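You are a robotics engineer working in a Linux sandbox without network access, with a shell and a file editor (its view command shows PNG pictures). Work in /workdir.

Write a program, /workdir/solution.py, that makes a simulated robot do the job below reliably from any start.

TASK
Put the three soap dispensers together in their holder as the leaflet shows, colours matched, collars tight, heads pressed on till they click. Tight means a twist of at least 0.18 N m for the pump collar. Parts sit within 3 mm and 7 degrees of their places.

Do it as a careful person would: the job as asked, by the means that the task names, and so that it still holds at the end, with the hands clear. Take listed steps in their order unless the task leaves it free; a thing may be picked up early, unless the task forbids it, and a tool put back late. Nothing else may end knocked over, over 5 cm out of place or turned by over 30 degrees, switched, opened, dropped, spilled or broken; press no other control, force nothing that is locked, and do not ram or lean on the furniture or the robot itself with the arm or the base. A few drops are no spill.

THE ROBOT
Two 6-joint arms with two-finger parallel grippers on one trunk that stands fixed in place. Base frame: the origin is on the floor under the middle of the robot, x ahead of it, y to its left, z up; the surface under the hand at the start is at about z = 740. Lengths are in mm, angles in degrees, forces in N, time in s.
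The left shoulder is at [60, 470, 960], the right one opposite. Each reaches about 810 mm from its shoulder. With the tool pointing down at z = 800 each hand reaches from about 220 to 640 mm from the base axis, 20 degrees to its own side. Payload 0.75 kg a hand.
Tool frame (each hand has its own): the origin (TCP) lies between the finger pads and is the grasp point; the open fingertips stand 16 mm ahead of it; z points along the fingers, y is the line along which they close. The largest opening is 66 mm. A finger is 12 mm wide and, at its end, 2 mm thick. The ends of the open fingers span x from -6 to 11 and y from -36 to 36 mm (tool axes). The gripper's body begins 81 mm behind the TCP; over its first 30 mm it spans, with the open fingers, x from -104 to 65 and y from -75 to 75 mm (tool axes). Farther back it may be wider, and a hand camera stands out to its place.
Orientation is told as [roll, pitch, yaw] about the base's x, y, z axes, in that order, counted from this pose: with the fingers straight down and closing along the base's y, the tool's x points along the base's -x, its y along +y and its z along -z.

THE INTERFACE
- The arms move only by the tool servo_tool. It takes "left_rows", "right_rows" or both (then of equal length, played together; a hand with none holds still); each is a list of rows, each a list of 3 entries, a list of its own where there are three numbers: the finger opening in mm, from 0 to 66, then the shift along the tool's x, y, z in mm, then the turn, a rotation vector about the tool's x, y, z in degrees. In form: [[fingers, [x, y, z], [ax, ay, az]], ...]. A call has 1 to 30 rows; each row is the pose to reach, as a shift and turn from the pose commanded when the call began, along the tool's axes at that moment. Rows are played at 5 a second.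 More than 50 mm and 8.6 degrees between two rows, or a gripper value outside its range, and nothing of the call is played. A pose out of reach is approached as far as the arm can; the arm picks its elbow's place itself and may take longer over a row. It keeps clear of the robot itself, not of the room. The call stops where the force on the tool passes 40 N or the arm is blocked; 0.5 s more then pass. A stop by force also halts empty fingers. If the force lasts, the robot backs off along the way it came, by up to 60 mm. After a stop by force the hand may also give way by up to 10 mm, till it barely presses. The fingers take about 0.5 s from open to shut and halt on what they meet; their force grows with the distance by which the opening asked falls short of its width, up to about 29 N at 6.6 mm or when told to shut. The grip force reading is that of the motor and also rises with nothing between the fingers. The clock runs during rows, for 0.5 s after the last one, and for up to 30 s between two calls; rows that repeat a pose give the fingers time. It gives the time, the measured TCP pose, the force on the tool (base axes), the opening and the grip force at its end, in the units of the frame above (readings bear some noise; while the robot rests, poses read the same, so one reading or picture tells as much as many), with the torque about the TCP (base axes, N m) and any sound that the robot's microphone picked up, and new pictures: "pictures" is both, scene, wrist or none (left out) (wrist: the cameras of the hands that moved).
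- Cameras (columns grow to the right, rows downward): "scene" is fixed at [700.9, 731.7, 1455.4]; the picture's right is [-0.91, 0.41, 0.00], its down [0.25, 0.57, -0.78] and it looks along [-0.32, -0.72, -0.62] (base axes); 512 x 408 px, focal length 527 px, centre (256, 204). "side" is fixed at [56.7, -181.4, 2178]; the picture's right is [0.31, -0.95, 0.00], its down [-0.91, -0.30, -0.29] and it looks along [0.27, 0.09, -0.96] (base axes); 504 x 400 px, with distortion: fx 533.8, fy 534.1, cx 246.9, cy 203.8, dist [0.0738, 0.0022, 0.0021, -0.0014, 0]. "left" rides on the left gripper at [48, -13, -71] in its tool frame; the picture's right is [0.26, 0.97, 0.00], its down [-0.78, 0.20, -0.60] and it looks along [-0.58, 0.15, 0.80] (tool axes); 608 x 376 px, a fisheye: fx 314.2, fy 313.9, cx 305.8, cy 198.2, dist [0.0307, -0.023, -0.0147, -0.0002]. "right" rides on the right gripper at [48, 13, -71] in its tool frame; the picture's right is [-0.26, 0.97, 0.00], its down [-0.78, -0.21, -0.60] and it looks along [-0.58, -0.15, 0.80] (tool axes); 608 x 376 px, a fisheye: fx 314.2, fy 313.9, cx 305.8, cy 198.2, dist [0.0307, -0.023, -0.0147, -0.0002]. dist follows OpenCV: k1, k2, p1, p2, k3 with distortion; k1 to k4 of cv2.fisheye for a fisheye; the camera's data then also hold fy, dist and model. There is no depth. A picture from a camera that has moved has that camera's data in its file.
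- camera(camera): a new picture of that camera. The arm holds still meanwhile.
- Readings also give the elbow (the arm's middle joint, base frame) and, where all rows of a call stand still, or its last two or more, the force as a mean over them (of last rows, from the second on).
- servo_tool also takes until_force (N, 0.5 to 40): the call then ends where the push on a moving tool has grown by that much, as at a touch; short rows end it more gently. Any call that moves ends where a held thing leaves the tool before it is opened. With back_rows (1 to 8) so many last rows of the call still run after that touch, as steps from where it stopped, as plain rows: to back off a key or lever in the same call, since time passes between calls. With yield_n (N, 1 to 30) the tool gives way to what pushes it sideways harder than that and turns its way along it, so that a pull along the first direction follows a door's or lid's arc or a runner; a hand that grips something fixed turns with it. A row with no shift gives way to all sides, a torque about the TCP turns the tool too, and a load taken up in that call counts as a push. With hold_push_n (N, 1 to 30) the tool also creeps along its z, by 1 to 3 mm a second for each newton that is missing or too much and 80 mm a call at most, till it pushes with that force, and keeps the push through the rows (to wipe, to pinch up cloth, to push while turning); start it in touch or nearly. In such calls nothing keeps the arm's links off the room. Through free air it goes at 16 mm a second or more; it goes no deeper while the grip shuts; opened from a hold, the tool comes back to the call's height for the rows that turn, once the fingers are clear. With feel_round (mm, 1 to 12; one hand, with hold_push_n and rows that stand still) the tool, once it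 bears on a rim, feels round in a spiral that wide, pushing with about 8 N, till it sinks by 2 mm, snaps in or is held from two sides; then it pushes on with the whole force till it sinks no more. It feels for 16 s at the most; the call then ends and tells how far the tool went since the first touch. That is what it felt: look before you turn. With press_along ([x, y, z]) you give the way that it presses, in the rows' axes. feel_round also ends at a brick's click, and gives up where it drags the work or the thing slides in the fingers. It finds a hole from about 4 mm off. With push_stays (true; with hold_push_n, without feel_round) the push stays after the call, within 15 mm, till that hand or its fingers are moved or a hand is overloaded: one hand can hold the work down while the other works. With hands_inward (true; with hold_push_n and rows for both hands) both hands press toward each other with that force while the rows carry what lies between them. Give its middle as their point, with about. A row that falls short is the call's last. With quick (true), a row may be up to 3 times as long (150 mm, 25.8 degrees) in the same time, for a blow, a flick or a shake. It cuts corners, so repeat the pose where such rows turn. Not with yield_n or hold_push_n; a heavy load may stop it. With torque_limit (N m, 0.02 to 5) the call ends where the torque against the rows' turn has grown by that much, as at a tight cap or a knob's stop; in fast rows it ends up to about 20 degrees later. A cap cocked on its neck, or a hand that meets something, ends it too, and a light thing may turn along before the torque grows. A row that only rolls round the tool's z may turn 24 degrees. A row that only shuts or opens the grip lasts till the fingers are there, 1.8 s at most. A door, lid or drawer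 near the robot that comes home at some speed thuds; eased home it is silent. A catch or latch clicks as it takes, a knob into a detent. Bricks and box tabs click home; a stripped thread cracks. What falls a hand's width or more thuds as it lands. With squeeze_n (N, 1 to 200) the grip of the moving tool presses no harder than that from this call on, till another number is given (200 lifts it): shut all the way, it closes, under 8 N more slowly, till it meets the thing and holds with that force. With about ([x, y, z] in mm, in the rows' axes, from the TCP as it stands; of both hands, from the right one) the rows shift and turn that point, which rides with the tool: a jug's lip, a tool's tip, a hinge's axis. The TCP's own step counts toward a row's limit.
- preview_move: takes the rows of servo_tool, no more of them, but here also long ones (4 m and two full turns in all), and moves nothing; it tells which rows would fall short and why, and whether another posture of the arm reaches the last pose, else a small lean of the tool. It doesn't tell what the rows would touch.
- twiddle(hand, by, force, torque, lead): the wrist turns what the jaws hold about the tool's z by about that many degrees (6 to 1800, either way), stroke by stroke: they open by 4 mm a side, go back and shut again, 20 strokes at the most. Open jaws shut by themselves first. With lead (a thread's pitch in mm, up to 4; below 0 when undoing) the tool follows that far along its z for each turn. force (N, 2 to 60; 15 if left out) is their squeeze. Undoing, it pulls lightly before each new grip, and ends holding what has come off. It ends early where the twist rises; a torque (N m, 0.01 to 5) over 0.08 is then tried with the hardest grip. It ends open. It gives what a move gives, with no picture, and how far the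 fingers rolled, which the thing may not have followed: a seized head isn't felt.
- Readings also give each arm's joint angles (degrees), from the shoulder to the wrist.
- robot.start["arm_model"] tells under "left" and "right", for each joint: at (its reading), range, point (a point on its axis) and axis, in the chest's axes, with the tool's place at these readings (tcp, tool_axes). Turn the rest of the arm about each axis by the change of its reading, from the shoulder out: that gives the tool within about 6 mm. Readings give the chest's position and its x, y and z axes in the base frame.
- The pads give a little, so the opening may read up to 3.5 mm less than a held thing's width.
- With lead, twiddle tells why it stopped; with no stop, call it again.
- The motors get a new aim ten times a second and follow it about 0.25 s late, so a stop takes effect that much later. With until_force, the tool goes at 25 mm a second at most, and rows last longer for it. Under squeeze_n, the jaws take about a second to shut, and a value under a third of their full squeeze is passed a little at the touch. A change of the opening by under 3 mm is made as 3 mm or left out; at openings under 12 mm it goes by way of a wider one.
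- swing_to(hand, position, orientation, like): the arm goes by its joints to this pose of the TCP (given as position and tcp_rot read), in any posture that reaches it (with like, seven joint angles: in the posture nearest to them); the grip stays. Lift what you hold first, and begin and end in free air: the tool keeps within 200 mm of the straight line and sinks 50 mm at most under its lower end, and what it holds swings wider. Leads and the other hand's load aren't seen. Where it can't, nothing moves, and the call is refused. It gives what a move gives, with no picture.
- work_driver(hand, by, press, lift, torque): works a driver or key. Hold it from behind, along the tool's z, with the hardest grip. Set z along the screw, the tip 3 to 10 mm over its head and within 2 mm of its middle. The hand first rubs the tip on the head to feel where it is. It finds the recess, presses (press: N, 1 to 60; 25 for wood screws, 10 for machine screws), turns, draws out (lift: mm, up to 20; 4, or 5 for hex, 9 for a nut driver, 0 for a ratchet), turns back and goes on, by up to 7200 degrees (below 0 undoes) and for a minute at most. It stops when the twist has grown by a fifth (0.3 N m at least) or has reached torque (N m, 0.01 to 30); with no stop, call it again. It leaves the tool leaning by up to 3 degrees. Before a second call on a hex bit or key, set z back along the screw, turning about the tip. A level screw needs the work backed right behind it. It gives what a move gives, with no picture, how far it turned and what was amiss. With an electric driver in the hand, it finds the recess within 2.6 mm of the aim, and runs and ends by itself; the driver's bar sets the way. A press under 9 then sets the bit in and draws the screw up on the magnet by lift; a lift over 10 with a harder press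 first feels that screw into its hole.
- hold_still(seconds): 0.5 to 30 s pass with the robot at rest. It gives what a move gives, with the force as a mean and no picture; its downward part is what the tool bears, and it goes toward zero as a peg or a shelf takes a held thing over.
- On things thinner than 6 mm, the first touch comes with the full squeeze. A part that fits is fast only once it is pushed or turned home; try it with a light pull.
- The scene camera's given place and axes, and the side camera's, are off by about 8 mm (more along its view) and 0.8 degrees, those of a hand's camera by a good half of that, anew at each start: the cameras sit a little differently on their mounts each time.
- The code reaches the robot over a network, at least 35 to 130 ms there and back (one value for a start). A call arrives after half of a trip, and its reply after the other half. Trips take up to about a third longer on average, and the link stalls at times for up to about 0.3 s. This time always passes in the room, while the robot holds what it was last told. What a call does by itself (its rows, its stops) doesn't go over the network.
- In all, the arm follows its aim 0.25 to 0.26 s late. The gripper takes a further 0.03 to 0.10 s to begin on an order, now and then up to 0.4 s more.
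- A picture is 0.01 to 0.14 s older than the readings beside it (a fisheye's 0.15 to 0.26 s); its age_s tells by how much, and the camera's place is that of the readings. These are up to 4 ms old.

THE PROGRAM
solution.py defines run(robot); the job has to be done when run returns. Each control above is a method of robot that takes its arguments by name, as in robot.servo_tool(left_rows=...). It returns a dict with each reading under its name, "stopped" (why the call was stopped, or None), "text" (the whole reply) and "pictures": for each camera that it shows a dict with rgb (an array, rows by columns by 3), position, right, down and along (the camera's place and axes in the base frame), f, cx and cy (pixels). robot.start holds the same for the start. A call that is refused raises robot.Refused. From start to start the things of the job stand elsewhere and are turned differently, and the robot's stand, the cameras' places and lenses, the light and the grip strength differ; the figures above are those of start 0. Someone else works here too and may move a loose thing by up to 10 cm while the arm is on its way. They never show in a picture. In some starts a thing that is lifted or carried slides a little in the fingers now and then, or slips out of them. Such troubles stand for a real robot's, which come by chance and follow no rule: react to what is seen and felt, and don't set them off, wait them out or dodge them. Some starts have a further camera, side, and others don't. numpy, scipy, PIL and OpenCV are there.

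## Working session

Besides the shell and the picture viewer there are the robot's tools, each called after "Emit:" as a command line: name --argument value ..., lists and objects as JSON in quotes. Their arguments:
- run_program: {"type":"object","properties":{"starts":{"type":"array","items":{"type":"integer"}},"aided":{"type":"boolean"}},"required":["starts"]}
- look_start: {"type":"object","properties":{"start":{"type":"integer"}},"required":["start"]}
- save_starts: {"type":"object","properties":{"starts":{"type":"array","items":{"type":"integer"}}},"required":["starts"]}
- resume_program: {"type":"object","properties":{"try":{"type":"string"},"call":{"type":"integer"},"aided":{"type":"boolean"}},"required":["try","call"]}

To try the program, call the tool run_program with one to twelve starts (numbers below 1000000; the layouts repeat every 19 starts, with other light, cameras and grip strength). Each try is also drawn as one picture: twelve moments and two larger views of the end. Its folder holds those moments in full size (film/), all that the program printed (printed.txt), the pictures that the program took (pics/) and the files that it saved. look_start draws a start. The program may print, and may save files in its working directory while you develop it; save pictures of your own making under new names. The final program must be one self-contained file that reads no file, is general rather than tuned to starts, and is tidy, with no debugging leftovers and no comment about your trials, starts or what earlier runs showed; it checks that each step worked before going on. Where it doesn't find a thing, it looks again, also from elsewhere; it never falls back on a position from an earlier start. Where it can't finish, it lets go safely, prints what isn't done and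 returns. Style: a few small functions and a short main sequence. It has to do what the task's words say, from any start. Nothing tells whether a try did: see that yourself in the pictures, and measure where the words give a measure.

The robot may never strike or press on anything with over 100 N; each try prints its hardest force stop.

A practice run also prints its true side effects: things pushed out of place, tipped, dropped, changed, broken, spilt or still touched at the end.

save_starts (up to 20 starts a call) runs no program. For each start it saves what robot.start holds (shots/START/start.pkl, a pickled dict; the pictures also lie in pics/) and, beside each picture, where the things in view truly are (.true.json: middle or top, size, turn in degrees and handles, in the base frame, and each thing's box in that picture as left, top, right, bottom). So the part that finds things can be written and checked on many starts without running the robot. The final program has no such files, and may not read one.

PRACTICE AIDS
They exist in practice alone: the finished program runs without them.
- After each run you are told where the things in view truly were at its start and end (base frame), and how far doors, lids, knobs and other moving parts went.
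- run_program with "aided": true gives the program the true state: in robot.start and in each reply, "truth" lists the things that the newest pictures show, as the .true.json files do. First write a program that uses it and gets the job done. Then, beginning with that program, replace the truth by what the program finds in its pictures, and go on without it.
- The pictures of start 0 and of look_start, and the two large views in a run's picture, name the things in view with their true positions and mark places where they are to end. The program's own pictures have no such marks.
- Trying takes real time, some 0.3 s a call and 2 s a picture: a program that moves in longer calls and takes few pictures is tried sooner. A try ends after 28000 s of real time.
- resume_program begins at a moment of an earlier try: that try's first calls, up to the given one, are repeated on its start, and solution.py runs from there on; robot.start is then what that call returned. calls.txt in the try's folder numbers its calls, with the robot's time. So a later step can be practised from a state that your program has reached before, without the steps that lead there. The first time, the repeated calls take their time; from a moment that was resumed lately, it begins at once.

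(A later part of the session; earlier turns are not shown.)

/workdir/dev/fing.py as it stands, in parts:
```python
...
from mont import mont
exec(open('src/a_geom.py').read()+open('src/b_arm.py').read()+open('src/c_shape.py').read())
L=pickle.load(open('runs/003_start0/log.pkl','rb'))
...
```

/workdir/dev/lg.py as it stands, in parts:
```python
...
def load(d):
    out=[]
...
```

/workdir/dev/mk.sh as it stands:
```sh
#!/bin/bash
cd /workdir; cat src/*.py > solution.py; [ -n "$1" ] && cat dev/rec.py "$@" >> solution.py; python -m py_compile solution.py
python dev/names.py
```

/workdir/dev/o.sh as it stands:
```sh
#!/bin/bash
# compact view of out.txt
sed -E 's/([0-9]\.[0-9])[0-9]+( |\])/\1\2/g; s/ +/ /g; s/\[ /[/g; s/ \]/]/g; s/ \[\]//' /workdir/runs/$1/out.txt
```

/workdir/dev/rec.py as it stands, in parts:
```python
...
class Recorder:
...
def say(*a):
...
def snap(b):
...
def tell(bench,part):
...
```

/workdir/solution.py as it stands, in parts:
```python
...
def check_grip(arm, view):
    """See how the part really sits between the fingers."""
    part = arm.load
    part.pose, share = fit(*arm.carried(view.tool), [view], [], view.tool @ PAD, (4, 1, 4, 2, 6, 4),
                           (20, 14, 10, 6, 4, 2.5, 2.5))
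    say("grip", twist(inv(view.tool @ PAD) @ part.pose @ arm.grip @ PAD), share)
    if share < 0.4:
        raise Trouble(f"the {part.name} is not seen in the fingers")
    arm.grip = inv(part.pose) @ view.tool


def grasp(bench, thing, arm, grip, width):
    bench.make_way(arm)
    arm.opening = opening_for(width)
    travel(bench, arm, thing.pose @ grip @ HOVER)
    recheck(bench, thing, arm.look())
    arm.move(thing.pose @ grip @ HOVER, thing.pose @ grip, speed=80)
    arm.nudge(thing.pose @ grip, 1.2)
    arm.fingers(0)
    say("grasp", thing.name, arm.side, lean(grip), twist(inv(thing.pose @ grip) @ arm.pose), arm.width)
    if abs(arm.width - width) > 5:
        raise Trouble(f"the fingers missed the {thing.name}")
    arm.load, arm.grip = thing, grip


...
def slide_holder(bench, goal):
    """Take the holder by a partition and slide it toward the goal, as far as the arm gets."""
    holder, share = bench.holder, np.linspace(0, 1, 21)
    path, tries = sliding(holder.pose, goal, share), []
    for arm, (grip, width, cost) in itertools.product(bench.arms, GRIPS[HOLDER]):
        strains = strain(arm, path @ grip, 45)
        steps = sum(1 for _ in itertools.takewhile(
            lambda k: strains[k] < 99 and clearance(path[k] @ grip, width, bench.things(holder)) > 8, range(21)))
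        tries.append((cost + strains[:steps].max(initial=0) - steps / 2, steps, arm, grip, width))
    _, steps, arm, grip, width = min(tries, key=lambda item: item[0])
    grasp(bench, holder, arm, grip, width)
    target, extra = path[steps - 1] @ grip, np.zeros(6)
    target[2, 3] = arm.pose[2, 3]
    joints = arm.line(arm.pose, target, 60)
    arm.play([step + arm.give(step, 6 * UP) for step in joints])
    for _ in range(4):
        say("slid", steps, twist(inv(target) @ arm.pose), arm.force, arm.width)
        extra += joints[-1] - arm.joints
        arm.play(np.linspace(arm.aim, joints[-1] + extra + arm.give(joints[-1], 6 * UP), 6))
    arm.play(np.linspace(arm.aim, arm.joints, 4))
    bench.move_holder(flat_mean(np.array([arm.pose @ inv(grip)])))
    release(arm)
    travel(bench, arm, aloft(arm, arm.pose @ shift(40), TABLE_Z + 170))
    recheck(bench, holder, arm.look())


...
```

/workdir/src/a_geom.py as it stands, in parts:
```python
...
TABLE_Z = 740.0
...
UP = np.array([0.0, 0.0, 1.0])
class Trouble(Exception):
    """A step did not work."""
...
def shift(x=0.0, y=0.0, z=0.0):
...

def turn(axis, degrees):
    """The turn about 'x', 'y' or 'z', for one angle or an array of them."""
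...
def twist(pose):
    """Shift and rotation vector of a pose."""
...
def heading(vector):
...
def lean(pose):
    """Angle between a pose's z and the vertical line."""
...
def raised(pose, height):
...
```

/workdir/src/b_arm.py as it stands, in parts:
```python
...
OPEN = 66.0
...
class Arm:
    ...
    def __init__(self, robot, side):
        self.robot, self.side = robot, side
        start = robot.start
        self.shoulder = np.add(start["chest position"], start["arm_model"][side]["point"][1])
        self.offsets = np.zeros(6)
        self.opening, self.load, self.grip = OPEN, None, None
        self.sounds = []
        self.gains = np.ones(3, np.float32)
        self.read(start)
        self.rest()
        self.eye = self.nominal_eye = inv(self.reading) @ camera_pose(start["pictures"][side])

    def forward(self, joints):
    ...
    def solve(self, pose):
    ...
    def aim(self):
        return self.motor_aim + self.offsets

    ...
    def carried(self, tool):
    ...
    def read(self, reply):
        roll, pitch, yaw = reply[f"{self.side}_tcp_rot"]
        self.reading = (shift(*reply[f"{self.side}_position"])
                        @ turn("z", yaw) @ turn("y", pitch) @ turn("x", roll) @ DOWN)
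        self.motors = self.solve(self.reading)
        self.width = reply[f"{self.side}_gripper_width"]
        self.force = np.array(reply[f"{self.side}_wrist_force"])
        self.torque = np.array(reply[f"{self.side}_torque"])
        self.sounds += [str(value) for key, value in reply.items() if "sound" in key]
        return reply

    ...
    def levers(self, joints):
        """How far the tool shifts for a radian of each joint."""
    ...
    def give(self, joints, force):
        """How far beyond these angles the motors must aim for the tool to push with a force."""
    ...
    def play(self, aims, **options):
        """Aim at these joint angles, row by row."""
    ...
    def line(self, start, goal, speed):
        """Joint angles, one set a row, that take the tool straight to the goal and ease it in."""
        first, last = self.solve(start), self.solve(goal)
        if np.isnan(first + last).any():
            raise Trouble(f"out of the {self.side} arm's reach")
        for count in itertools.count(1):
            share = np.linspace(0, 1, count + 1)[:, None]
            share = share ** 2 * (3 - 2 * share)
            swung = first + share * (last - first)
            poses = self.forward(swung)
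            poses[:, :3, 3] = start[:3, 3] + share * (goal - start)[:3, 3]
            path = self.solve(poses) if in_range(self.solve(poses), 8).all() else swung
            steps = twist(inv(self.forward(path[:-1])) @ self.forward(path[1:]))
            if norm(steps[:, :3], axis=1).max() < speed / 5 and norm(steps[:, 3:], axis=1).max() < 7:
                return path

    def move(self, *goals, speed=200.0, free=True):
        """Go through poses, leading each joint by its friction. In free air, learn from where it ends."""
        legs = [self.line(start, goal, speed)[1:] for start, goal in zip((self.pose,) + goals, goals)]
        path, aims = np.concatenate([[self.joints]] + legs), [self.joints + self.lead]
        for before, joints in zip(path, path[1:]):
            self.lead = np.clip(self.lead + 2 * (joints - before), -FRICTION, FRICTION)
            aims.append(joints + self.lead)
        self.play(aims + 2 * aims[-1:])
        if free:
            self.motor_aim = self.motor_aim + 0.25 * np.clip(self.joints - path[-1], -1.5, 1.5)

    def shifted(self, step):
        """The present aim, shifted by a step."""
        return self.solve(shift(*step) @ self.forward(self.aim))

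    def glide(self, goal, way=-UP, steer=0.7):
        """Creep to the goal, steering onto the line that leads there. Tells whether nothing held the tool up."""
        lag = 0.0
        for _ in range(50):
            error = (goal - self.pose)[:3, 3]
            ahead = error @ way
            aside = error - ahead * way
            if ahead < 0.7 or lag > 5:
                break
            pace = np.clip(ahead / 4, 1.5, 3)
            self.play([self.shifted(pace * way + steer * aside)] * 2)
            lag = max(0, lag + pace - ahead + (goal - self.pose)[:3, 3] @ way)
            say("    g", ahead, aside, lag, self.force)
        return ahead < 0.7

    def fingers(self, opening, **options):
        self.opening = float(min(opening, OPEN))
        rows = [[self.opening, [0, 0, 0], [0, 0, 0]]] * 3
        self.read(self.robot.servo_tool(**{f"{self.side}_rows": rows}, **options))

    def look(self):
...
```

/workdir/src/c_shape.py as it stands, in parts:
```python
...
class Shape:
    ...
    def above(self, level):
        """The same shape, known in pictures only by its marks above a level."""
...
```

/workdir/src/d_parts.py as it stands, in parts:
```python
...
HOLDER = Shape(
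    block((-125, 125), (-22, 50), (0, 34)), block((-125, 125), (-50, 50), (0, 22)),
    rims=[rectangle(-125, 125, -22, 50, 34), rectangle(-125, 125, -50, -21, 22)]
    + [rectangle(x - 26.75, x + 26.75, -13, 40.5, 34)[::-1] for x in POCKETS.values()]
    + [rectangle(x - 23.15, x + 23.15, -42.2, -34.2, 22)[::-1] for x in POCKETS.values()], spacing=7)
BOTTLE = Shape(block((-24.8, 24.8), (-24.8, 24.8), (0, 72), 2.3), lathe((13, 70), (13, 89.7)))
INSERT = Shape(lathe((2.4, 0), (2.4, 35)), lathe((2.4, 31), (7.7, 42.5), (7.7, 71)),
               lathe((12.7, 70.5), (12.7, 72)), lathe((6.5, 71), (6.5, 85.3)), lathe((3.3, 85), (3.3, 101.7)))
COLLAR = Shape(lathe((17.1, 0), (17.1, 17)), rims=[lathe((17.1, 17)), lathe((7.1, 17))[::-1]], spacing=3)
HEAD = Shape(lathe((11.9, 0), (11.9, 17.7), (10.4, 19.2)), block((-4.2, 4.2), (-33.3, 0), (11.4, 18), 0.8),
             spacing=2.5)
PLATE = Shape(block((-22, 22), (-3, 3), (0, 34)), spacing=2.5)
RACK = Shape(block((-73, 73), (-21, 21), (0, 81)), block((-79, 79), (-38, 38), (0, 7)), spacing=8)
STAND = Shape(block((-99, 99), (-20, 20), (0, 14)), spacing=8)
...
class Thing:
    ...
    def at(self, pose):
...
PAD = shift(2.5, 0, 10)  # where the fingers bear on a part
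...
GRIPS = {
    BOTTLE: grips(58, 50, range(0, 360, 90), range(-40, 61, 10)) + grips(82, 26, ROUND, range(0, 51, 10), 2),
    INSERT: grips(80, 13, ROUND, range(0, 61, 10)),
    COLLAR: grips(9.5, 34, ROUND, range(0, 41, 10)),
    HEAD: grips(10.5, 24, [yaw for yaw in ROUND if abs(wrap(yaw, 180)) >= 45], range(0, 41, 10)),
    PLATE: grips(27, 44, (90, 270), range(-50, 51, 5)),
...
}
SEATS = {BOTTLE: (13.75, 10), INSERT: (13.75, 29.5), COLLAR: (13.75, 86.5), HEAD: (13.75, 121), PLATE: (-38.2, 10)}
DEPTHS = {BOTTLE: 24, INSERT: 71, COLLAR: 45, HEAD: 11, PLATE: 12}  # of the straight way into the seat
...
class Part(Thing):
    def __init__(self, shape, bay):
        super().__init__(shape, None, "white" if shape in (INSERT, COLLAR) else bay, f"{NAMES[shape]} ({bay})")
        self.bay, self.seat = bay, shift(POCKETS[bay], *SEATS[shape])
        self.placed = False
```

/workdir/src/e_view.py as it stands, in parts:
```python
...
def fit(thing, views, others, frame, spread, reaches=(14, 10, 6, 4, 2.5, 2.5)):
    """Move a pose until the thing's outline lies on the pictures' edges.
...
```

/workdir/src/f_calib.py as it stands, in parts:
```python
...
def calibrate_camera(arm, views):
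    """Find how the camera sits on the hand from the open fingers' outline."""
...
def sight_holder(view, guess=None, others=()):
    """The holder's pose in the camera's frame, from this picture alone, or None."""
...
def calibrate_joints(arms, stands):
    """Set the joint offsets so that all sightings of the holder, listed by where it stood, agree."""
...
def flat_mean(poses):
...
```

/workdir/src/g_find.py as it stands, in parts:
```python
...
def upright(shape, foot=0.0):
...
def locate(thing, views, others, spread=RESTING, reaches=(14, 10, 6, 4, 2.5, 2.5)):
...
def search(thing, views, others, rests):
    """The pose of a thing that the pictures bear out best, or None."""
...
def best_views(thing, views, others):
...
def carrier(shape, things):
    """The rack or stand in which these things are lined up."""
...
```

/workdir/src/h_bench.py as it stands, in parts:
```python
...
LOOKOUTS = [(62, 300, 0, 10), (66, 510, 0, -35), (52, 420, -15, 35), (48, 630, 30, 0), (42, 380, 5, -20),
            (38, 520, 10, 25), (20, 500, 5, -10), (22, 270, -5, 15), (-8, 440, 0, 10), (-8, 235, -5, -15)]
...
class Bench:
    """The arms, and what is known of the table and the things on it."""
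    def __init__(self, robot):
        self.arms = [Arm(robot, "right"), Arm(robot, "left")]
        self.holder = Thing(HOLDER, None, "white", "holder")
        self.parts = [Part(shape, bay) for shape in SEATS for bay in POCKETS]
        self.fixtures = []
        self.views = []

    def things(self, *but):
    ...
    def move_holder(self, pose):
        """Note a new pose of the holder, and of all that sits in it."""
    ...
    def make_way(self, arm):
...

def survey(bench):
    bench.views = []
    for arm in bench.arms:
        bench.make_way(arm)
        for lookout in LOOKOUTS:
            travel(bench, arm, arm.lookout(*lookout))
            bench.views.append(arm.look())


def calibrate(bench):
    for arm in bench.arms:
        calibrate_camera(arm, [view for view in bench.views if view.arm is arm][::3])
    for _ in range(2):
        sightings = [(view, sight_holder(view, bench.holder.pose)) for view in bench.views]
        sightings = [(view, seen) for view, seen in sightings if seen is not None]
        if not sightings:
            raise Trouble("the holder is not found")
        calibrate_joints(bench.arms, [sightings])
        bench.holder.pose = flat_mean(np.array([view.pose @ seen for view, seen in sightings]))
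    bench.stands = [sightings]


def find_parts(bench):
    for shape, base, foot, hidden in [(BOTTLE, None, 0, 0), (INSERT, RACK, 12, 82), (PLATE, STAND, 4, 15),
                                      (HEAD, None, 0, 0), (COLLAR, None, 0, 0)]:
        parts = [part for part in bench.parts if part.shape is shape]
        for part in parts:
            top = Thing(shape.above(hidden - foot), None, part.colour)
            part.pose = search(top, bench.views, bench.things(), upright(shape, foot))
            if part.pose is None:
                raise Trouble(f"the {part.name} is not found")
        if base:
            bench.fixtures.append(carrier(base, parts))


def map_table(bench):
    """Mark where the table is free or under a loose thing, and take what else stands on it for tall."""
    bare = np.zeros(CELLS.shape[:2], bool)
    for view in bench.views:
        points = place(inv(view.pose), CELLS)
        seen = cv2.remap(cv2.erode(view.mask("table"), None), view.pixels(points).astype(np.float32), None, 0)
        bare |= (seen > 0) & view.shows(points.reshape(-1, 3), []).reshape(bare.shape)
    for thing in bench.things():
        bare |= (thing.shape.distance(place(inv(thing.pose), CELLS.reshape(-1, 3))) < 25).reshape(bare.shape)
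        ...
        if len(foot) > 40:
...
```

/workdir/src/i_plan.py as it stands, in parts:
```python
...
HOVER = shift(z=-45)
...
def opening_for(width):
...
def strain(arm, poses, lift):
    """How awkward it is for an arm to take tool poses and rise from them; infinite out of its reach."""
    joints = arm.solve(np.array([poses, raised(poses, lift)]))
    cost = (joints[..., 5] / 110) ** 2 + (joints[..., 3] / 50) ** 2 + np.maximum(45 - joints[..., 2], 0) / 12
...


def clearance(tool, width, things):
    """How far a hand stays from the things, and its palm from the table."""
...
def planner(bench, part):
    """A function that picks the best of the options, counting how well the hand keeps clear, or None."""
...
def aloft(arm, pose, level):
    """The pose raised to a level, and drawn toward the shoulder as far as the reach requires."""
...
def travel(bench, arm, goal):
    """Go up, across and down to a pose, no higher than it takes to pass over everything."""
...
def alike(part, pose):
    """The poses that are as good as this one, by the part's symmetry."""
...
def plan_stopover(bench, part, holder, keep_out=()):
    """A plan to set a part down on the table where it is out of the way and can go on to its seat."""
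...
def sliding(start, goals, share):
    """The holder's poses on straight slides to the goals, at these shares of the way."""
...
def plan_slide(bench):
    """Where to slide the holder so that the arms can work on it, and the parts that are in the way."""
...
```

View /workdir/v/a.png

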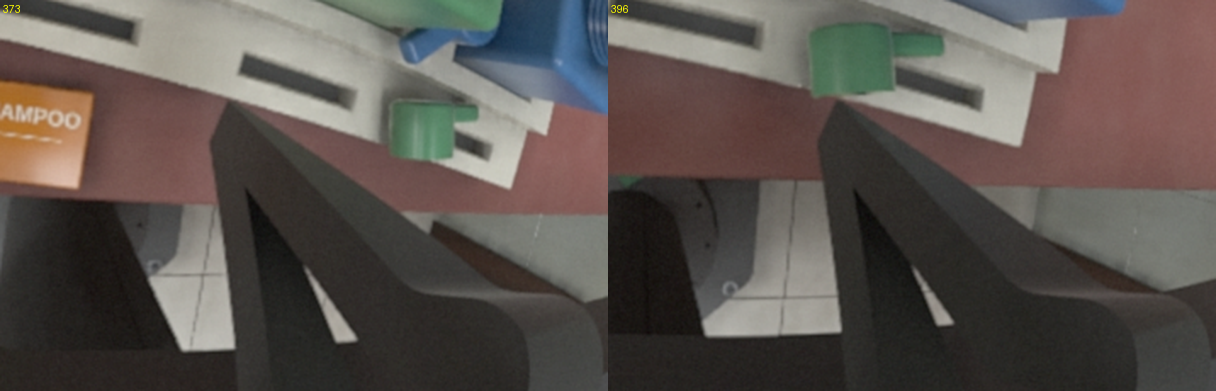

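```bash
cd /workdir && python - <<'E'
s=open('src/b_arm.py').read()
s=s.replace("        self.sounds = []\n","")
s=s.replace('''        self.sounds += [str(value) for key, value in reply.items() if "sound" in key]\n''','''        self.heard = reply.get("heard", "")\n''')
s=s.replace("for count in itertools.count(1):","for count in itertools.count(3):")
s=s.replace("def move(self, *goals, speed=200.0, free=True):","def move(self, *goals, speed=190.0):")
s=s.replace('''"""Go through poses, leading each joint by its friction. In free air, learn from where it ends."""''','''"""Go through poses in free air, leading each joint by its friction, and learn from where it ends."""''')
s=s.replace('''        if free:
            self.motor_aim''','''        self.motor_aim''')
s=s.replace("zip((self.pose,) + goals, goals)]","zip((self.pose,) + goals, goals)\n                if not np.allclose(start, goal)]")
a=s.index('    def shifted(');b=s.index('    def fingers(')
s=s[:a]+'''    def glide(self, goal, way=-UP, steer=0.7):
        """Creep along a way to the goal, steering onto its line, unless something holds the tool up."""
        lag = 0.0
        variant = self.robot.n % 2
        for _ in range(40):
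            error = (goal - self.pose)[:3, 3]
            ahead = error @ way
            aside = error - ahead * way
            say("    g", ahead, aside, lag, self.force)
            if ahead < 0.8 or lag > 6:
                if steer: say("   glided", variant, ahead, norm(aside), lag)
                return
            pace = np.clip(ahead / 3, 1.7, 5)
            aim = self.solve(shift(*pace * way + steer * aside * (1 - 0.2 * variant)) @ self.forward(self.aim))
            lever = self.levers(self.joints)[4]
            aim[4] += variant * 0.5 * steer * np.degrees(lever @ aside / (lever @ lever))
            self.play([(self.aim + aim) / 2, aim])
            lag = max(0, lag + pace - ahead + (goal - self.pose)[:3, 3] @ way)

'''+s[b:]
open('src/b_arm.py','w').write(s)

s=open('src/d_parts.py').read()
s=s.replace("COLLAR: (13.75, 86.5), HEAD: (13.75, 121)","COLLAR: (13.75, 88), HEAD: (13.75, 122)").replace("INSERT: (13.75, 29.5)","INSERT: (13.75, 30)")
s=s.replace("        self.placed = False\n","        self.placed = self.done = False\n        self.mishaps = 0\n")
open('src/d_parts.py','w').write(s)

s=open('src/i_plan.py').read()
s=s.replace("np.array([poses, raised(poses, lift)])","np.array([poses, poses @ HOVER, raised(poses, lift)])")
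open('src/i_plan.py','w').write(s)

s=open('src/h_bench.py').read()
a=s.index('def survey(');b=s.index('def map_table(')
s=s[:a]+'''def survey(bench):
    """Pictures of the whole table, from other places each time."""
    views, change = [], bench.dice.uniform(-1, 1, 4) * [4, 15, 3, 25] * bench.surveyed
    for arm in bench.arms:
        bench.make_way(arm)
        arm.opening = OPEN
        for lookout in LOOKOUTS:
            travel(bench, arm, arm.lookout(*lookout + change))
            views.append(arm.look())
    bench.surveyed = True
    return views


def find_holder(bench, views):
    """Find the holder, and calibrate the arms by it."""
    pose, inside = None, [part for part in bench.parts if part.placed]
    for _ in range(2):
        sightings = [(view, sight_holder(view, pose, [] if pose is None else inside)) for view in views]
        sightings = [(view, seen) for view, seen in sightings if seen is not None]
        if not sightings and bench.holder.pose is not None:
            sightings = [(view, sight_holder(view, bench.holder.pose, inside)) for view in views]
            sightings = [(view, seen) for view, seen in sightings if seen is not None]
        if not sightings:
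            raise Trouble("the holder is not found")
        calibrate_joints(bench.arms, bench.sightings + [sightings])
        pose = flat_mean(np.array([view.pose @ seen for view, seen in sightings]))
        bench.move_holder(pose)
    say("holder", twist(pose), len(sightings), bench.arms[0].offsets, bench.arms[1].offsets)
    bench.sightings.append(sightings)


def find_parts(bench, views):
    for part in bench.parts:
        if part.pose is not None and not part.done:
            others = bench.things(part)
            pose, share = locate(part, best_views(part, views, others), others, reaches=(5, 3, 2.5))
            say("stock", part.name, share)
            if share < 0.6:
                part.pose, part.placed = None, False
    for shape, base, foot, hidden in [(BOTTLE, None, 0, 0), (INSERT, RACK, 12, 82), (PLATE, STAND, 4, 15),
                                      (HEAD, None, 0, 0), (COLLAR, None, 0, 0)]:
        parts = [part for part in bench.parts if part.shape is shape and part.pose is None]
        for part in parts:
            top = Thing(shape.above(hidden - foot), None, part.colour)
            part.pose = search(top, views, bench.things(), upright(shape, foot))
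            if part.pose is None:
                raise Trouble(f"the {part.name} is not found")
        if base and len(parts) == 3:
            bench.fixtures.append(carrier(base, parts))


def take_stock(bench):
    views = survey(bench)
    if not bench.sightings:
        for arm in bench.arms:
            calibrate_camera(arm, [view for view in views if view.arm is arm][::3])
    find_holder(bench, views)
    find_parts(bench, views)
    if bench.bare is None:
        map_table(bench, views)


'''+s[b:].replace("def map_table(bench):","def map_table(bench, views):").replace("bench.views","views")
s=s.replace("        self.fixtures = []\n        self.views = []\n","        self.fixtures, self.sightings, self.bare = [], [], None\n        self.dice, self.surveyed = np.random.default_rng(0), False\n")
open('src/h_bench.py','w').write(s)
E
cat > src/j_skill.py <<'E'
# ---------------------------------------------------------------- handling

# Heights over its seat at which a part meets the rim, is safely in, and comes to rest by its own weight.
ENTRIES = {BOTTLE: (24, 15, 0), INSERT: (62, 8, 0), COLLAR: (14, 12, 9), HEAD: (10, 11.5, 8), PLATE: (12, 8, 0)}
BEARERS = {INSERT: BOTTLE, COLLAR: BOTTLE, HEAD: COLLAR}
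DEGREES_PER_MM = 120.0  # of the collar's thread
TIGHT = 0.28  # N m beyond what it takes to turn the loose collar


def recheck(bench, thing, views):
    """Correct a thing's pose from close pictures."""
    pose, share = locate(thing, views, bench.things(thing) + views[0].arm.carried(views[0].tool))
    say("recheck", thing.name, twist(inv(thing.pose) @ pose), share)
    if share < 0.4:
        raise Trouble(f"the {thing.name} is not where it should be")
    if thing is bench.holder:
        bench.move_holder(pose)
    thing.pose = pose


def check_grip(arm, views):
    """See how the part really sits between the fingers."""
    views = [copy.copy(view) for view in views]
    for view in views:
        view.motors = arm.motors
    pose, share = fit(*arm.carried(arm.pose), views, [], arm.pose @ PAD, (3, 1, 3, 2, 4, 4),
                      (20, 14, 10, 6, 4, 2.5, 2.5))
    say("grip", twist(inv(arm.pose @ PAD) @ pose @ arm.grip @ PAD), share)
    if share < 0.35:
        raise Trouble(f"the {arm.load.name} is not seen in the fingers")
    arm.grip = inv(pose) @ arm.pose


def close_on(arm, tool, width):
    """Come down along the fingers to a pose and shut them on something this wide."""
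    arm.move(tool @ shift(z=-30), tool @ shift(z=-10), speed=100)
    arm.glide(tool, tool[:3, 2])
    arm.fingers(0)
    say("grasp", arm.side, lean(tool), twist(inv(tool) @ arm.pose), arm.width)
    if abs(arm.width - width) > 5:
        raise Trouble("the fingers missed")


def grasp(bench, thing, arm, grip, width):
    bench.make_way(arm)
    arm.opening = opening_for(width)
    travel(bench, arm, thing.pose @ grip @ HOVER)
    recheck(bench, thing, [arm.look()])
    close_on(arm, thing.pose @ grip, width)
    return grip @ shift(*(inv(thing.pose @ grip) @ arm.pose)[:3, 3] * [1, 0, 1])


def pick_up(bench, part, arm, grip, width):
    arm.grip = grasp(bench, part, arm, grip, width)
    arm.load = part
    arm.move(raised(arm.pose, DEPTHS[part.shape] + 20 if part.shape in (INSERT, PLATE) else 20), speed=80)


def release(arm):
    arm.play([arm.joints])
    arm.fingers(arm.width + 14)
    arm.load = None
    arm.move(arm.pose @ HOVER, speed=100)


def set_down(bench, arm, goal):
    part = arm.load
    travel(bench, arm, raised(goal @ arm.grip, 30))
    check_grip(arm, [arm.look()])
    arm.move(raised(goal @ arm.grip, 10), speed=80)
    arm.glide(goal @ arm.grip)
    part.pose = goal
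    release(arm)
    recheck(bench, part, [arm.look()])


def sight_seat(bench, arm, seat):
    """Look at the held part and at its seat from two sides; returns the pose that the part must take."""
    part, views = arm.load, []
    over = raised(bench.holder.pose @ seat @ arm.grip, DEPTHS[part.shape] + 28)
    travel(bench, arm, over @ shift(y=25))
    views.append(arm.look())
    arm.move(over @ shift(y=-25))
    views.append(arm.look())
    check_grip(arm, views)
    bearer = bench.part(BEARERS[part.shape], part.bay) if part.shape in BEARERS else bench.holder
    recheck(bench, bearer, views)
    goal = bench.holder.pose @ seat
    if bearer is not bench.holder:
        goal[:2, 3] = bearer.pose[:2, 3]
    return goal


def put_in(bench, arm, seat):
    """Ease the held part into its seat; where it lands on the rim, look and try again."""
    part = arm.load
    rim, caught, rest = ENTRIES[part.shape]
    for miss in range(7):
        goal = sight_seat(bench, arm, seat)
        tool = shift(*0.3 * miss * turn("z", 140 * miss)[:2, 0]) @ goal @ arm.grip
        arm.move(raised(tool, DEPTHS[part.shape] + 28), raised(tool, rim + 16), speed=80)
        arm.glide(raised(tool, rim + 1.5))
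        say("rim", (arm.pose - tool)[:3, 3])
        arm.glide(raised(tool, rest), steer=0)
        say("down", (arm.pose - tool)[:3, 3], arm.force)
        if (arm.pose - tool)[2, 3] < caught:
            break
    else:
        raise Trouble(f"the {part.name} does not go in")
    if part.shape is HEAD:
        press_home(arm)
    part.pose, part.placed = raised(goal, rest * (part.shape is COLLAR)), True
    release(arm)
    view = arm.look()
    tell(bench, part)
    recheck(bench, part, [view])


def press_home(arm):
    joints = arm.joints
    for force in range(12, 46, 4):
        arm.play(np.linspace(arm.aim, joints + arm.give(joints, -force * UP), 4))
        say("press", force, (arm.pose - arm.forward(joints))[:3, 3], arm.force, arm.heard, arm.width)
        if "snap" in arm.heard or "click" in arm.heard:
            return
    raise Trouble(f"the {arm.load.name} does not click")


def tighten(bench, collar):
    """Screw a collar down stroke by stroke, in ever smaller steps, until the wrist feels it tight."""
    arm = min(bench.arms, key=lambda arm: norm(arm.shoulder - collar.middle))
    grip, width, _ = GRIPS[COLLAR][0]
    bearing, loose = heading(collar.middle - arm.shoulder), []

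    def tool(roll):
        return shift(*collar.pose[:3, 3]) @ turn("z", bearing - roll) @ grip

    bench.make_way(arm)
    arm.opening = width + 16
    travel(bench, arm, tool(-150) @ HOVER)
    for _ in range(7):
        close_on(arm, tool(-150), width)
        roll, bias = -150, arm.aim - arm.solve(tool(-150)) + arm.give(arm.joints, -1.5 * UP)
        while roll < 150:
            height = (collar.pose - bench.holder.pose @ collar.seat)[2, 3]
            felt = arm.torque[2] - np.median(loose or [0.1])
            say("turn", roll, height, int(100 * felt), (arm.pose - tool(roll))[:3, 3], arm.force, arm.width, arm.heard)
            if felt > TIGHT:
                arm.play([arm.joints - [0, 0, 0, 0, 0, 3]] * 2)
                release(arm)
                collar.pose = raised(collar.pose, -height)
                view = arm.look()
                tell(bench, collar)
                return recheck(bench, collar, [view])
            step = 2 if felt > 0.08 else min(max(height * DEGREES_PER_MM - 120, 8), 100, 156 - roll)
            collar.pose = raised(collar.pose, -min(step / DEGREES_PER_MM, height))
            arm.play(arm.solve(tool(np.linspace(roll, roll + step, 2 + int(step / 7.5))[1:])) + bias)
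            roll += step
            if felt < 0.08:
                loose.append(arm.torque[2])
        arm.fingers(width + 16)
        arm.play([arm.aim - [0, 0, 0, 0, 0, back] for back in np.linspace(0, roll + 150, 15)])
    raise Trouble(f"the {collar.name} does not get tight")


def slide_holder(bench, goal):
    """Take the holder by a partition and slide it toward the goal, as far as the arm gets."""
    holder, share = bench.holder, np.linspace(0, 1, 21)
    path, tries = sliding(holder.pose, goal, share), []
    for arm, (grip, width, cost) in itertools.product(bench.arms, GRIPS[HOLDER]):
        strains = strain(arm, path @ grip, 45)
        steps = sum(1 for _ in itertools.takewhile(
            lambda k: strains[k] < 99 and clearance(path[k] @ grip, width, bench.things(holder)) > 8, range(21)))
        tries.append((cost + strains[:steps].max(initial=0) - steps / 2, steps, arm, grip, width))
    _, steps, arm, grip, width = min(tries, key=lambda item: item[0])
    grip = grasp(bench, holder, arm, grip, width)
    target, extra = path[steps - 1] @ grip, np.zeros(6)
    joints = arm.line(arm.pose, target, 60)
    arm.play([step + arm.give(step, 6 * UP) for step in joints])
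    for _ in range(2):
        say("slid", steps, twist(inv(target) @ arm.pose), arm.force, arm.width)
        extra += joints[-1] - arm.joints
        arm.play(np.linspace(arm.aim, joints[-1] + extra + arm.give(joints[-1], 6 * UP), 6))
    arm.play(np.linspace(arm.aim, arm.joints, 4))
    bench.move_holder(flat_mean(np.array([arm.pose @ inv(grip)])))
    release(arm)
    travel(bench, arm, aloft(arm, arm.pose @ shift(40), TABLE_Z + 170))
    recheck(bench, holder, [arm.look()])


E
cat > src/k_main.py <<'E'
# ---------------------------------------------------------------- the job

def bring_holder_near(bench):
    """Slide the empty holder to where the arms can work on it, clearing its way first."""
    for _ in range(4):
        goal, in_the_way = plan_slide(bench)
        say("slide", twist(bench.holder.pose), twist(goal), [part.name for part in in_the_way], len(bench.fixtures))
        if np.allclose(goal, bench.holder.pose):
            return
        swept = [bench.holder.at(pose) for pose in sliding(bench.holder.pose, goal, np.linspace(0, 1, 10))]
        for part in in_the_way:
            move_aside(bench, part, goal, swept)
        slide_holder(bench, goal)


def move_aside(bench, part, holder, keep_out=()):
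    arm, grip, width, goal = plan_stopover(bench, part, holder, keep_out)
    say("ASIDE", part.name, twist(goal))
    pick_up(bench, part, arm, grip, width)
    set_down(bench, arm, goal)


def install(bench, part):
    snap(bench)
    say("INSTALL", part.name)
    while not part.placed:
        plan = planner(bench, part)(part.pose, alike(part, bench.holder.pose @ part.seat))
        if plan:
            arm, grip, width, goal = plan
            pick_up(bench, part, arm, grip, width)
            put_in(bench, arm, inv(bench.holder.pose) @ goal)
        else:
            move_aside(bench, part, bench.holder.pose)
    if part.shape is COLLAR:
        tighten(bench, part)
    part.done = True


def let_go(bench):
    for arm in bench.arms:
        if arm.load and arm.width > 5:
            set_down(bench, arm, arm.load.pose)
        elif arm.pose[2, 3] < TABLE_Z + 200 or arm.load:
            release(arm)


def run(robot):
    robot = Recorder(robot)
    bench = Bench(robot)
    for _ in range(3):
        try:
            let_go(bench)
            take_stock(bench)
            if not any(part.placed for part in bench.parts):
                bring_holder_near(bench)
            for part in bench.parts:
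                if not part.done:
                    install(bench, part)
            break
        except Trouble as trouble:
            say("TROUBLE", trouble)
    bench.make_way(None)
    print("Not done:", ", ".join(part.name for part in bench.parts if not part.done) or "nothing")
E
dev/mk.sh /dev/null; cat dev/t_plan.py
```

```text
exec(open('dev/dv.py').read())
import time,json
def truth_bench(s):
    st=pickle.load(open(f'shots/{s}/start.pkl','rb'));B=Bench(NS(start=st));T={}
    for f in glob.glob(f'shots/{s}/pics/*.true.json'):
        for t in json.load(open(f))['things']: T[tuple(t['centre'])]=t
    T=list(T.values())
    for p in [B.holder]+B.parts:
        t=next((t for t in T if p.name.split(' (')[0] in t['name'] and (p.colour=='white' or p.colour in t['name'])),None)
        if t is None: print('   missing',p.name);continue
        T.remove(t);p.pose=shift(*t['centre'][:2],t['foot_top_z'][0])@turn('z',t['yaw'])@shift(y=10.7*(p.shape is HEAD))
    B.parts=[p for p in B.parts if p.pose is not None]
    B.fixtures=[carrier(RACK,[p for p in B.parts if p.shape is INSERT]),carrier(STAND,[p for p in B.parts if p.shape is PLATE])]
    B.bare=(CELLS[...,0]>222)&~((CELLS[...,0]>680)&(abs(CELLS[...,1]+60)<200))&(abs(CELLS[...,1])<640)
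    return B
for s in map(int,sys.argv[1:]) if len(sys.argv)>1 else range(19):
    B=truth_bench(s);t=time.time();out=[]
    try:
        g,way=plan_slide(B);print(s,twist(B.holder.pose)[[0,1,5]].round(),twist(g)[[0,1,5]].round(),len(way),end=' ')
        for p in way: p.pose=plan_stopover(B,p,g,[B.holder.at(x) for x in sliding(B.holder.pose,g,np.linspace(0,1,10))])[3]
        B.holder.pose=g
        for p in B.parts:
            pl=planner(B,p)(p.pose,alike(p,g@p.seat));o=''
            if not pl: pl=plan_stopover(B,p,g);p.pose=pl[3];o=f'{pl[0].side[0]}{lean(pl[1]):.0f}>';pl=planner(B,p)(p.pose,alike(p,g@p.seat))
            out.append(o+(f'{pl[0].side[0]}{lean(pl[1]):.0f}' if pl else 'FAIL'));p.pose=g@p.seat
    except Trouble as e: out.append(str(e))
    print(*out,round(time.time()-t),'s',flush=True)
```

Emit:
run_program --starts '[0,2,5,16]' --aided true

```text
start 0: the program ran to its end; ended at 638 s after 310 calls; force stops 0; side effects: ds gel is still touched; picture: runs/017_start0/film.png
truly, at the start (base frame, mm): cream holder middle [421.0, -76.0, 757.0], turned -88.0 degrees; orange bottle middle [386.0, 387.0, 785.0], turned -75.0 degrees; pump insert middle [461.0, -263.0, 803.0], turned 88.0 degrees; orange name plate middle [356.0, 175.0, 761.0], turned -75.0 degrees; green bottle middle [435.0, 238.0, 785.0], turned -67.0 degrees; pump insert middle [460.0, -308.0, 803.0], turned 88.0 degrees; green name plate middle [321.0, 303.0, 761.0], turned -75.0 degrees; blue bottle middle [565.0, -64.0, 785.0], turned 1.0 degrees; pump insert middle [459.0, -353.0, 803.0], turned 88.0 degrees; blue name plate middle [338.0, 239.0, 761.0], turned -75.0 degrees; pump collar middle [311.0, -64.0, 748.0], turned -111.0 degrees; orange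 pump head middle [298.0, -193.0, 749.0], turned 143.0 degrees; pump collar middle [658.0, -377.0, 748.0], turned 178.0 degrees; green pump head middle [307.0, 66.0, 749.0], turned 112.0 degrees; pump collar middle [595.0, -268.0, 748.0], turned -99.0 degrees; blue pump head middle [309.0, -311.0, 749.0], turned -146.0 degrees
truly, at the end (base frame, mm): cream holder middle [317.0, -37.0, 757.0], turned -106.0 degrees; orange bottle middle [352.0, 37.0, 795.0], turned -106.0 degrees; pump insert middle [461.0, -263.0, 803.0], turned 88.0 degrees; orange name plate middle [356.0, 175.0, 761.0], turned -75.0 degrees; green bottle middle [331.0, -41.0, 795.0], turned -106.0 degrees; pump insert middle [460.0, -308.0, 803.0], turned 88.0 degrees; green name plate middle [321.0, 303.0, 761.0], turned -75.0 degrees; blue bottle middle [290.0, -500.0, 979.0], turned -25.0 degrees; pump insert middle [459.0, -353.0, 803.0], turned 88.0 degrees; blue name plate middle [338.0, 239.0, 761.0], turned -75.0 degrees; pump collar middle [520.0, -117.0, 748.0], turned -139.0 degrees; orange pump head middle [293.0, -230.0, 749.0], turned 135.0 degrees; pump collar middle [658.0, -377.0, 748.0], turned 178.0 degrees; green pump head middle [471.0, 122.0, 749.0], turned 90.0 degrees; pump collar middle [595.0, -268.0, 748.0], turned -99.0 degrees; blue pump head middle [309.0, -311.0, 749.0], turned -146.0 degrees
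Not done: bottle (blue), pump insert (orange), pump insert (green), pump insert (blue), collar (orange), collar (green), collar (blue), pump head (orange), pump head (green), pump head (blue), name plate (orange), name plate (green), name plate (blue)

start 2: the program crashed; ended at 433 s after 190 calls; force stops 0; side effects: none; picture: runs/017_start2/film.png
truly, at the start (base frame, mm): cream holder middle [410.0, -69.0, 757.0], turned -92.0 degrees; orange bottle middle [583.0, 168.0, 785.0], turned -177.0 degrees; pump insert middle [533.0, -282.0, 803.0], turned 57.0 degrees; orange name plate middle [357.0, 178.0, 761.0], turned -108.0 degrees; green bottle middle [458.0, 412.0, 785.0], turned -123.0 degrees; pump insert middle [509.0, -320.0, 803.0], turned 57.0 degrees; green name plate middle [398.0, 303.0, 761.0], turned -108.0 degrees; blue bottle middle [487.0, 275.0, 785.0], turned 163.0 degrees; pump insert middle [484.0, -358.0, 803.0], turned 57.0 degrees; blue name plate middle [377.0, 240.0, 761.0], turned -108.0 degrees; pump collar middle [307.0, -366.0, 748.0], turned 36.0 degrees; orange pump head middle [270.0, -169.0, 749.0], turned -139.0 degrees; pump collar middle [519.0, -114.0, 748.0], turned -68.0 degrees; green pump head middle [327.0, -239.0, 749.0], turned 159.0 degrees; pump collar middle [392.0, -332.0, 748.0], turned 155.0 degrees; blue pump head middle [304.0, -38.0, 749.0], turned 22.0 degrees
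truly, at the end (base frame, mm): cream holder middle [299.0, -16.0, 757.0], turned -100.0 degrees; orange bottle middle [583.0, 168.0, 785.0], turned -177.0 degrees; pump insert middle [533.0, -282.0, 803.0], turned 57.0 degrees; orange name plate middle [357.0, 178.0, 761.0], turned -108.0 degrees; green bottle middle [458.0, 412.0, 785.0], turned -123.0 degrees; pump insert middle [509.0, -320.0, 803.0], turned 57.0 degrees; green name plate middle [398.0, 303.0, 761.0], turned -108.0 degrees; blue bottle middle [487.0, 275.0, 785.0], turned 163.0 degrees; pump insert middle [484.0, -358.0, 803.0], turned 57.0 degrees; blue name plate middle [377.0, 240.0, 761.0], turned -108.0 degrees; pump collar middle [307.0, -366.0, 748.0], turned 36.0 degrees; orange pump head middle [396.0, -250.0, 749.0], turned -150.0 degrees; pump collar middle [519.0, -114.0, 748.0], turned -68.0 degrees; green pump head middle [327.0, -239.0, 749.0], turned 159.0 degrees; pump collar middle [392.0, -332.0, 748.0], turned 155.0 degrees; blue pump head middle [448.0, 131.0, 749.0], turned 45.0 degrees
Traceback (most recent call last):
  File "solution.py", line 1236, in run
    install(bench, part)
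    ~~~~~~~^^^^^^^^^^^^^
  File "solution.py", line 1208, in install
    pick_up(bench, part, arm, grip, width)
    ~~~~~~~^^^^^^^^^^^^^^^^^^^^^^^^^^^^^^^
  File "solution.py", line 1042, in pick_up
    arm.grip = grasp(bench, part, arm, grip, width)
               ~~~~~^^^^^^^^^^^^^^^^^^^^^^^^^^^^^^^
  File "solution.py", line 1035, in grasp
    travel(bench, arm, thing.pose @ grip @ HOVER)
    ~~~~~~^^^^^^^^^^^^^^^^^^^^^^^^^^^^^^^^^^^^^^^
  File "solution.py", line 895, in travel
    arm.move(*way, goal)
    ~~~~~~~~^^^^^^^^^^^^
  File "solution.py", line 227, in move
    self.play(aims + 2 * aims[-1:])
    ~~~~~~~~~^^^^^^^^^^^^^^^^^^^^^^
  File "solution.py", line 197, in play
    reply = self.read(self.robot.servo_tool(**{f"{self.side}_rows": rows}, **options))
                      ~~~~~~~~~~~~~~~~~~~~~^^^^^^^^^^^^^^^^^^^^^^^^^^^^^^^^^^^^^^^^^^
  File "solution.py", line 1253, in call
    s.n+=1; r=getattr(s._r,name)(**kw); s._dump(name,kw,r); s.last=r; return r
              ~~~~~~~~~~~~~~~~~~^^^^^^
Refused: row 21 steps farther than a row can; nothing moved

start 5: the program ran to its end; ended at 596 s after 282 calls; force stops 0; side effects: ds rinse is still touched; picture: runs/017_start5/film.png
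truly, at the start (base frame, mm): cream holder middle [412.0, -72.0, 757.0], turned -1.0 degrees; orange bottle middle [611.0, -19.0, 785.0], turned -88.0 degrees; pump insert middle [590.0, -294.0, 803.0], turned 106.0 degrees; orange name plate middle [401.0, 149.0, 761.0], turned -109.0 degrees; green bottle middle [586.0, 275.0, 785.0], turned 37.0 degrees; pump insert middle [602.0, -337.0, 803.0], turned 106.0 degrees; green name plate middle [445.0, 274.0, 761.0], turned -109.0 degrees; blue bottle middle [511.0, 47.0, 785.0], turned -111.0 degrees; pump insert middle [615.0, -380.0, 803.0], turned 106.0 degrees; blue name plate middle [423.0, 211.0, 761.0], turned -109.0 degrees; pump collar middle [454.0, -398.0, 748.0], turned -100.0 degrees; orange pump head middle [323.0, -248.0, 749.0], turned 136.0 degrees; pump collar middle [380.0, 47.0, 748.0], turned -48.0 degrees; green pump head middle [557.0, -203.0, 749.0], turned -46.0 degrees; pump collar middle [455.0, -200.0, 748.0], turned 5.0 degrees; blue pump head middle [403.0, -298.0, 749.0], turned -154.0 degrees
truly, at the end (base frame, mm): cream holder middle [392.0, -181.0, 757.0], turned -119.0 degrees; orange bottle middle [444.0, -118.0, 795.0], turned -28.0 degrees; pump insert middle [590.0, -294.0, 803.0], turned 106.0 degrees; orange name plate middle [401.0, 149.0, 761.0], turned -109.0 degrees; green bottle middle [256.0, 494.0, 965.0], turned 133.0 degrees; pump insert middle [602.0, -337.0, 803.0], turned 106.0 degrees; green name plate middle [445.0, 274.0, 761.0], turned -109.0 degrees; blue bottle middle [511.0, 47.0, 785.0], turned -111.0 degrees; pump insert middle [615.0, -380.0, 803.0], turned 106.0 degrees; blue name plate middle [423.0, 211.0, 761.0], turned -109.0 degrees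; pump collar middle [454.0, -398.0, 748.0], turned -100.0 degrees; orange pump head middle [350.0, -357.0, 749.0], turned 103.0 degrees; pump collar middle [380.0, 47.0, 748.0], turned -48.0 degrees; green pump head middle [557.0, -203.0, 749.0], turned -46.0 degrees; pump collar middle [500.0, -277.0, 748.0], turned 3.0 degrees; blue pump head middle [512.0, -380.0, 749.0], turned -74.0 degrees
Not done: bottle (green), bottle (blue), pump insert (orange), pump insert (green), pump insert (blue), collar (orange), collar (green), collar (blue), pump head (orange), pump head (green), pump head (blue), name plate (orange), name plate (green), name plate (blue)

start 16: the program ran to its end; ended at 579 s after 274 calls; force stops 0; side effects: ds gel is still touched; picture: runs/017_start16/film.png
truly, at the start (base frame, mm): cream holder middle [464.0, -107.0, 757.0], turned -15.0 degrees; orange bottle middle [578.0, 92.0, 785.0], turned 118.0 degrees; pump insert middle [490.0, -335.0, 803.0], turned 103.0 degrees; orange name plate middle [412.0, 92.0, 761.0], turned -84.0 degrees; green bottle middle [504.0, 201.0, 785.0], turned -46.0 degrees; pump insert middle [500.0, -379.0, 803.0], turned 103.0 degrees; green name plate middle [398.0, 223.0, 761.0], turned -84.0 degrees; blue bottle middle [479.0, 79.0, 785.0], turned -92.0 degrees; pump insert middle [509.0, -423.0, 803.0], turned 103.0 degrees; blue name plate middle [405.0, 157.0, 761.0], turned -84.0 degrees; pump collar middle [295.0, -247.0, 748.0], turned -178.0 degrees; orange pump head middle [379.0, -334.0, 749.0], turned 84.0 degrees; pump collar middle [293.0, -34.0, 748.0], turned -110.0 degrees; green pump head middle [362.0, -253.0, 749.0], turned -6.0 degrees; pump collar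 middle [448.0, -579.0, 748.0], turned -48.0 degrees; blue pump head middle [418.0, -248.0, 749.0], turned -88.0 degrees
truly, at the end (base frame, mm): cream holder middle [309.0, -42.0, 757.0], turned -95.0 degrees; orange bottle middle [330.0, 37.0, 795.0], turned 85.0 degrees; pump insert middle [490.0, -335.0, 803.0], turned 103.0 degrees; orange name plate middle [412.0, 92.0, 761.0], turned -84.0 degrees; green bottle middle [324.0, -44.0, 795.0], turned -95.0 degrees; pump insert middle [500.0, -379.0, 803.0], turned 103.0 degrees; green name plate middle [398.0, 223.0, 761.0], turned -84.0 degrees; blue bottle middle [282.0, 499.0, 977.0], turned -68.0 degrees; pump insert middle [509.0, -423.0, 803.0], turned 103.0 degrees; blue name plate middle [405.0, 157.0, 761.0], turned -84.0 degrees; pump collar middle [295.0, -247.0, 748.0], turned -178.0 degrees; orange pump head middle [379.0, -334.0, 749.0], turned 84.0 degrees; pump collar middle [337.0, 121.0, 748.0], turned -92.0 degrees; green pump head middle [362.0, -253.0, 749.0], turned -6.0 degrees; pump collar middle [448.0, -579.0, 748.0], turned -48.0 degrees; blue pump head middle [418.0, -248.0, 749.0], turned -88.0 degrees
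Not done: bottle (blue), pump insert (orange), pump insert (green), pump insert (blue), collar (orange), collar (green), collar (blue), pump head (orange), pump head (green), pump head (blue), name plate (orange), name plate (green), name plate (blue)
```

```bash
cd /workdir; for d in $(ls runs | grep ^017); do echo == $d; dev/o.sh $d | grep -E 'TRUE|TROUBLE|ASIDE|slide' | cut -c1-150; done
```

```text
== 017_start0
[41 104] slide [418.8 -79.1 740. 0. 0. -88.8] [310. -40. 740. -0. -0. -100.] ['collar (orange)', 'pump head (orange)', 'pump head (green)'] 4
[41 104] ASIDE collar (orange) [520. -120. 740. 0. 0. -30.]
[61 144] ASIDE pump head (orange) [280. -240. 740. 0. 0. 135.]
[82 174] ASIDE pump head (green) [460. 120. 740. 0. 0. 90.]
[124 252] TROUBLE the holder is not where it should be
[167 357] slide [315.1 -38.5 740. -0. -0. -106.5] [315.1 -38.5 740. -0. -0. -106.5] 4
[198 405] TRUE orange bottle [-80.8 13.2 55.] [750.0, 840.0] 0.0 0
[228 449] TRUE green bottle [-0. 14.6 55.] [750.0, 840.0] 0.0 0
[244 485] TROUBLE the holder is not where it should be
[308 631] TROUBLE the holder is not where it should be
== 017_start16
[41 103] slide [466.1 -104.2 740. 0. 0. -14.6] [310. -40. 740. -0. -0. -100.] ['collar (orange)'] 4
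[41 103] ASIDE collar (orange) [340. 120. 740. 0. 0. 15.]
[81 183] slide [311.8 -41.3 739.4 0.1 0.1 -94.8] [311.8 -41.3 739.4 0.1 0.1 -94.8] 4
[93 210] TROUBLE the left arm stopped: stopped in row 6 (left hand): the held thing left the tool; the commanded pose is now the measured one
[137 321] slide [312.1 -40.8 740. -0. -0. -94.9] [312.1 -40.8 740. -0. -0. -94.9] 4
[169 371] TRUE orange bottle [-80.5 14. 55.] [750.0, 840.0] -180.0 0
[202 417] TRUE green bottle [0.7 15.1 55.] [750.0, 840.0] 0.0 0
[212 435] TROUBLE out of the left arm's reach
[273 572] TROUBLE out of the left arm's reach
== 017_start2
[41 102] TROUBLE the collar (green) is not found
[82 207] slide [410.6 -68.4 740. -0. -0. -92.2] [295. -20. 740. -0. -0. -90.] ['pump head (orange)', 'pump head (blue)'] 4
[82 207] ASIDE pump head (orange) [400. -260. 740. -0. -0. -150.]
[103 246] ASIDE pump head (blue) [440. 140. 740. 0. 0. 45.]
[146 326] TROUBLE the holder is not where it should be
[189 427] slide [299.2 -15.8 740. -0. -0. -100.] [299.2 -15.8 740. -0. -0. -100.] 4
== 017_start5
[41 103] slide [412.7 -73.8 740. 0. 0. -1.1] [400. -180. 740. -0. -0. -130.] ['collar (orange)', 'pump head (orange)', 'pump head (blue)'] 3
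[41 103] ASIDE collar (orange) [500. -280. 740. 0. 0. 0.]
[62 143] ASIDE pump head (orange) [340. -360. 740. 0. 0. 105.]
[80 169] ASIDE pump head (blue) [520. -380. 740. 0. 0. -75.]
[119 234] TROUBLE the holder is not where it should be
[163 340] slide [392.8 -182.5 740. -0. -0. -119.6] [392.8 -182.5 740. -0. -0. -119.6] 3
[194 390] TRUE orange bottle [-80.3 14.9 55.] [750.0, 840.0] 91.0 0
[211 428] TROUBLE the holder is not where it should be
[280 588] TROUBLE the holder is not where it should be
```

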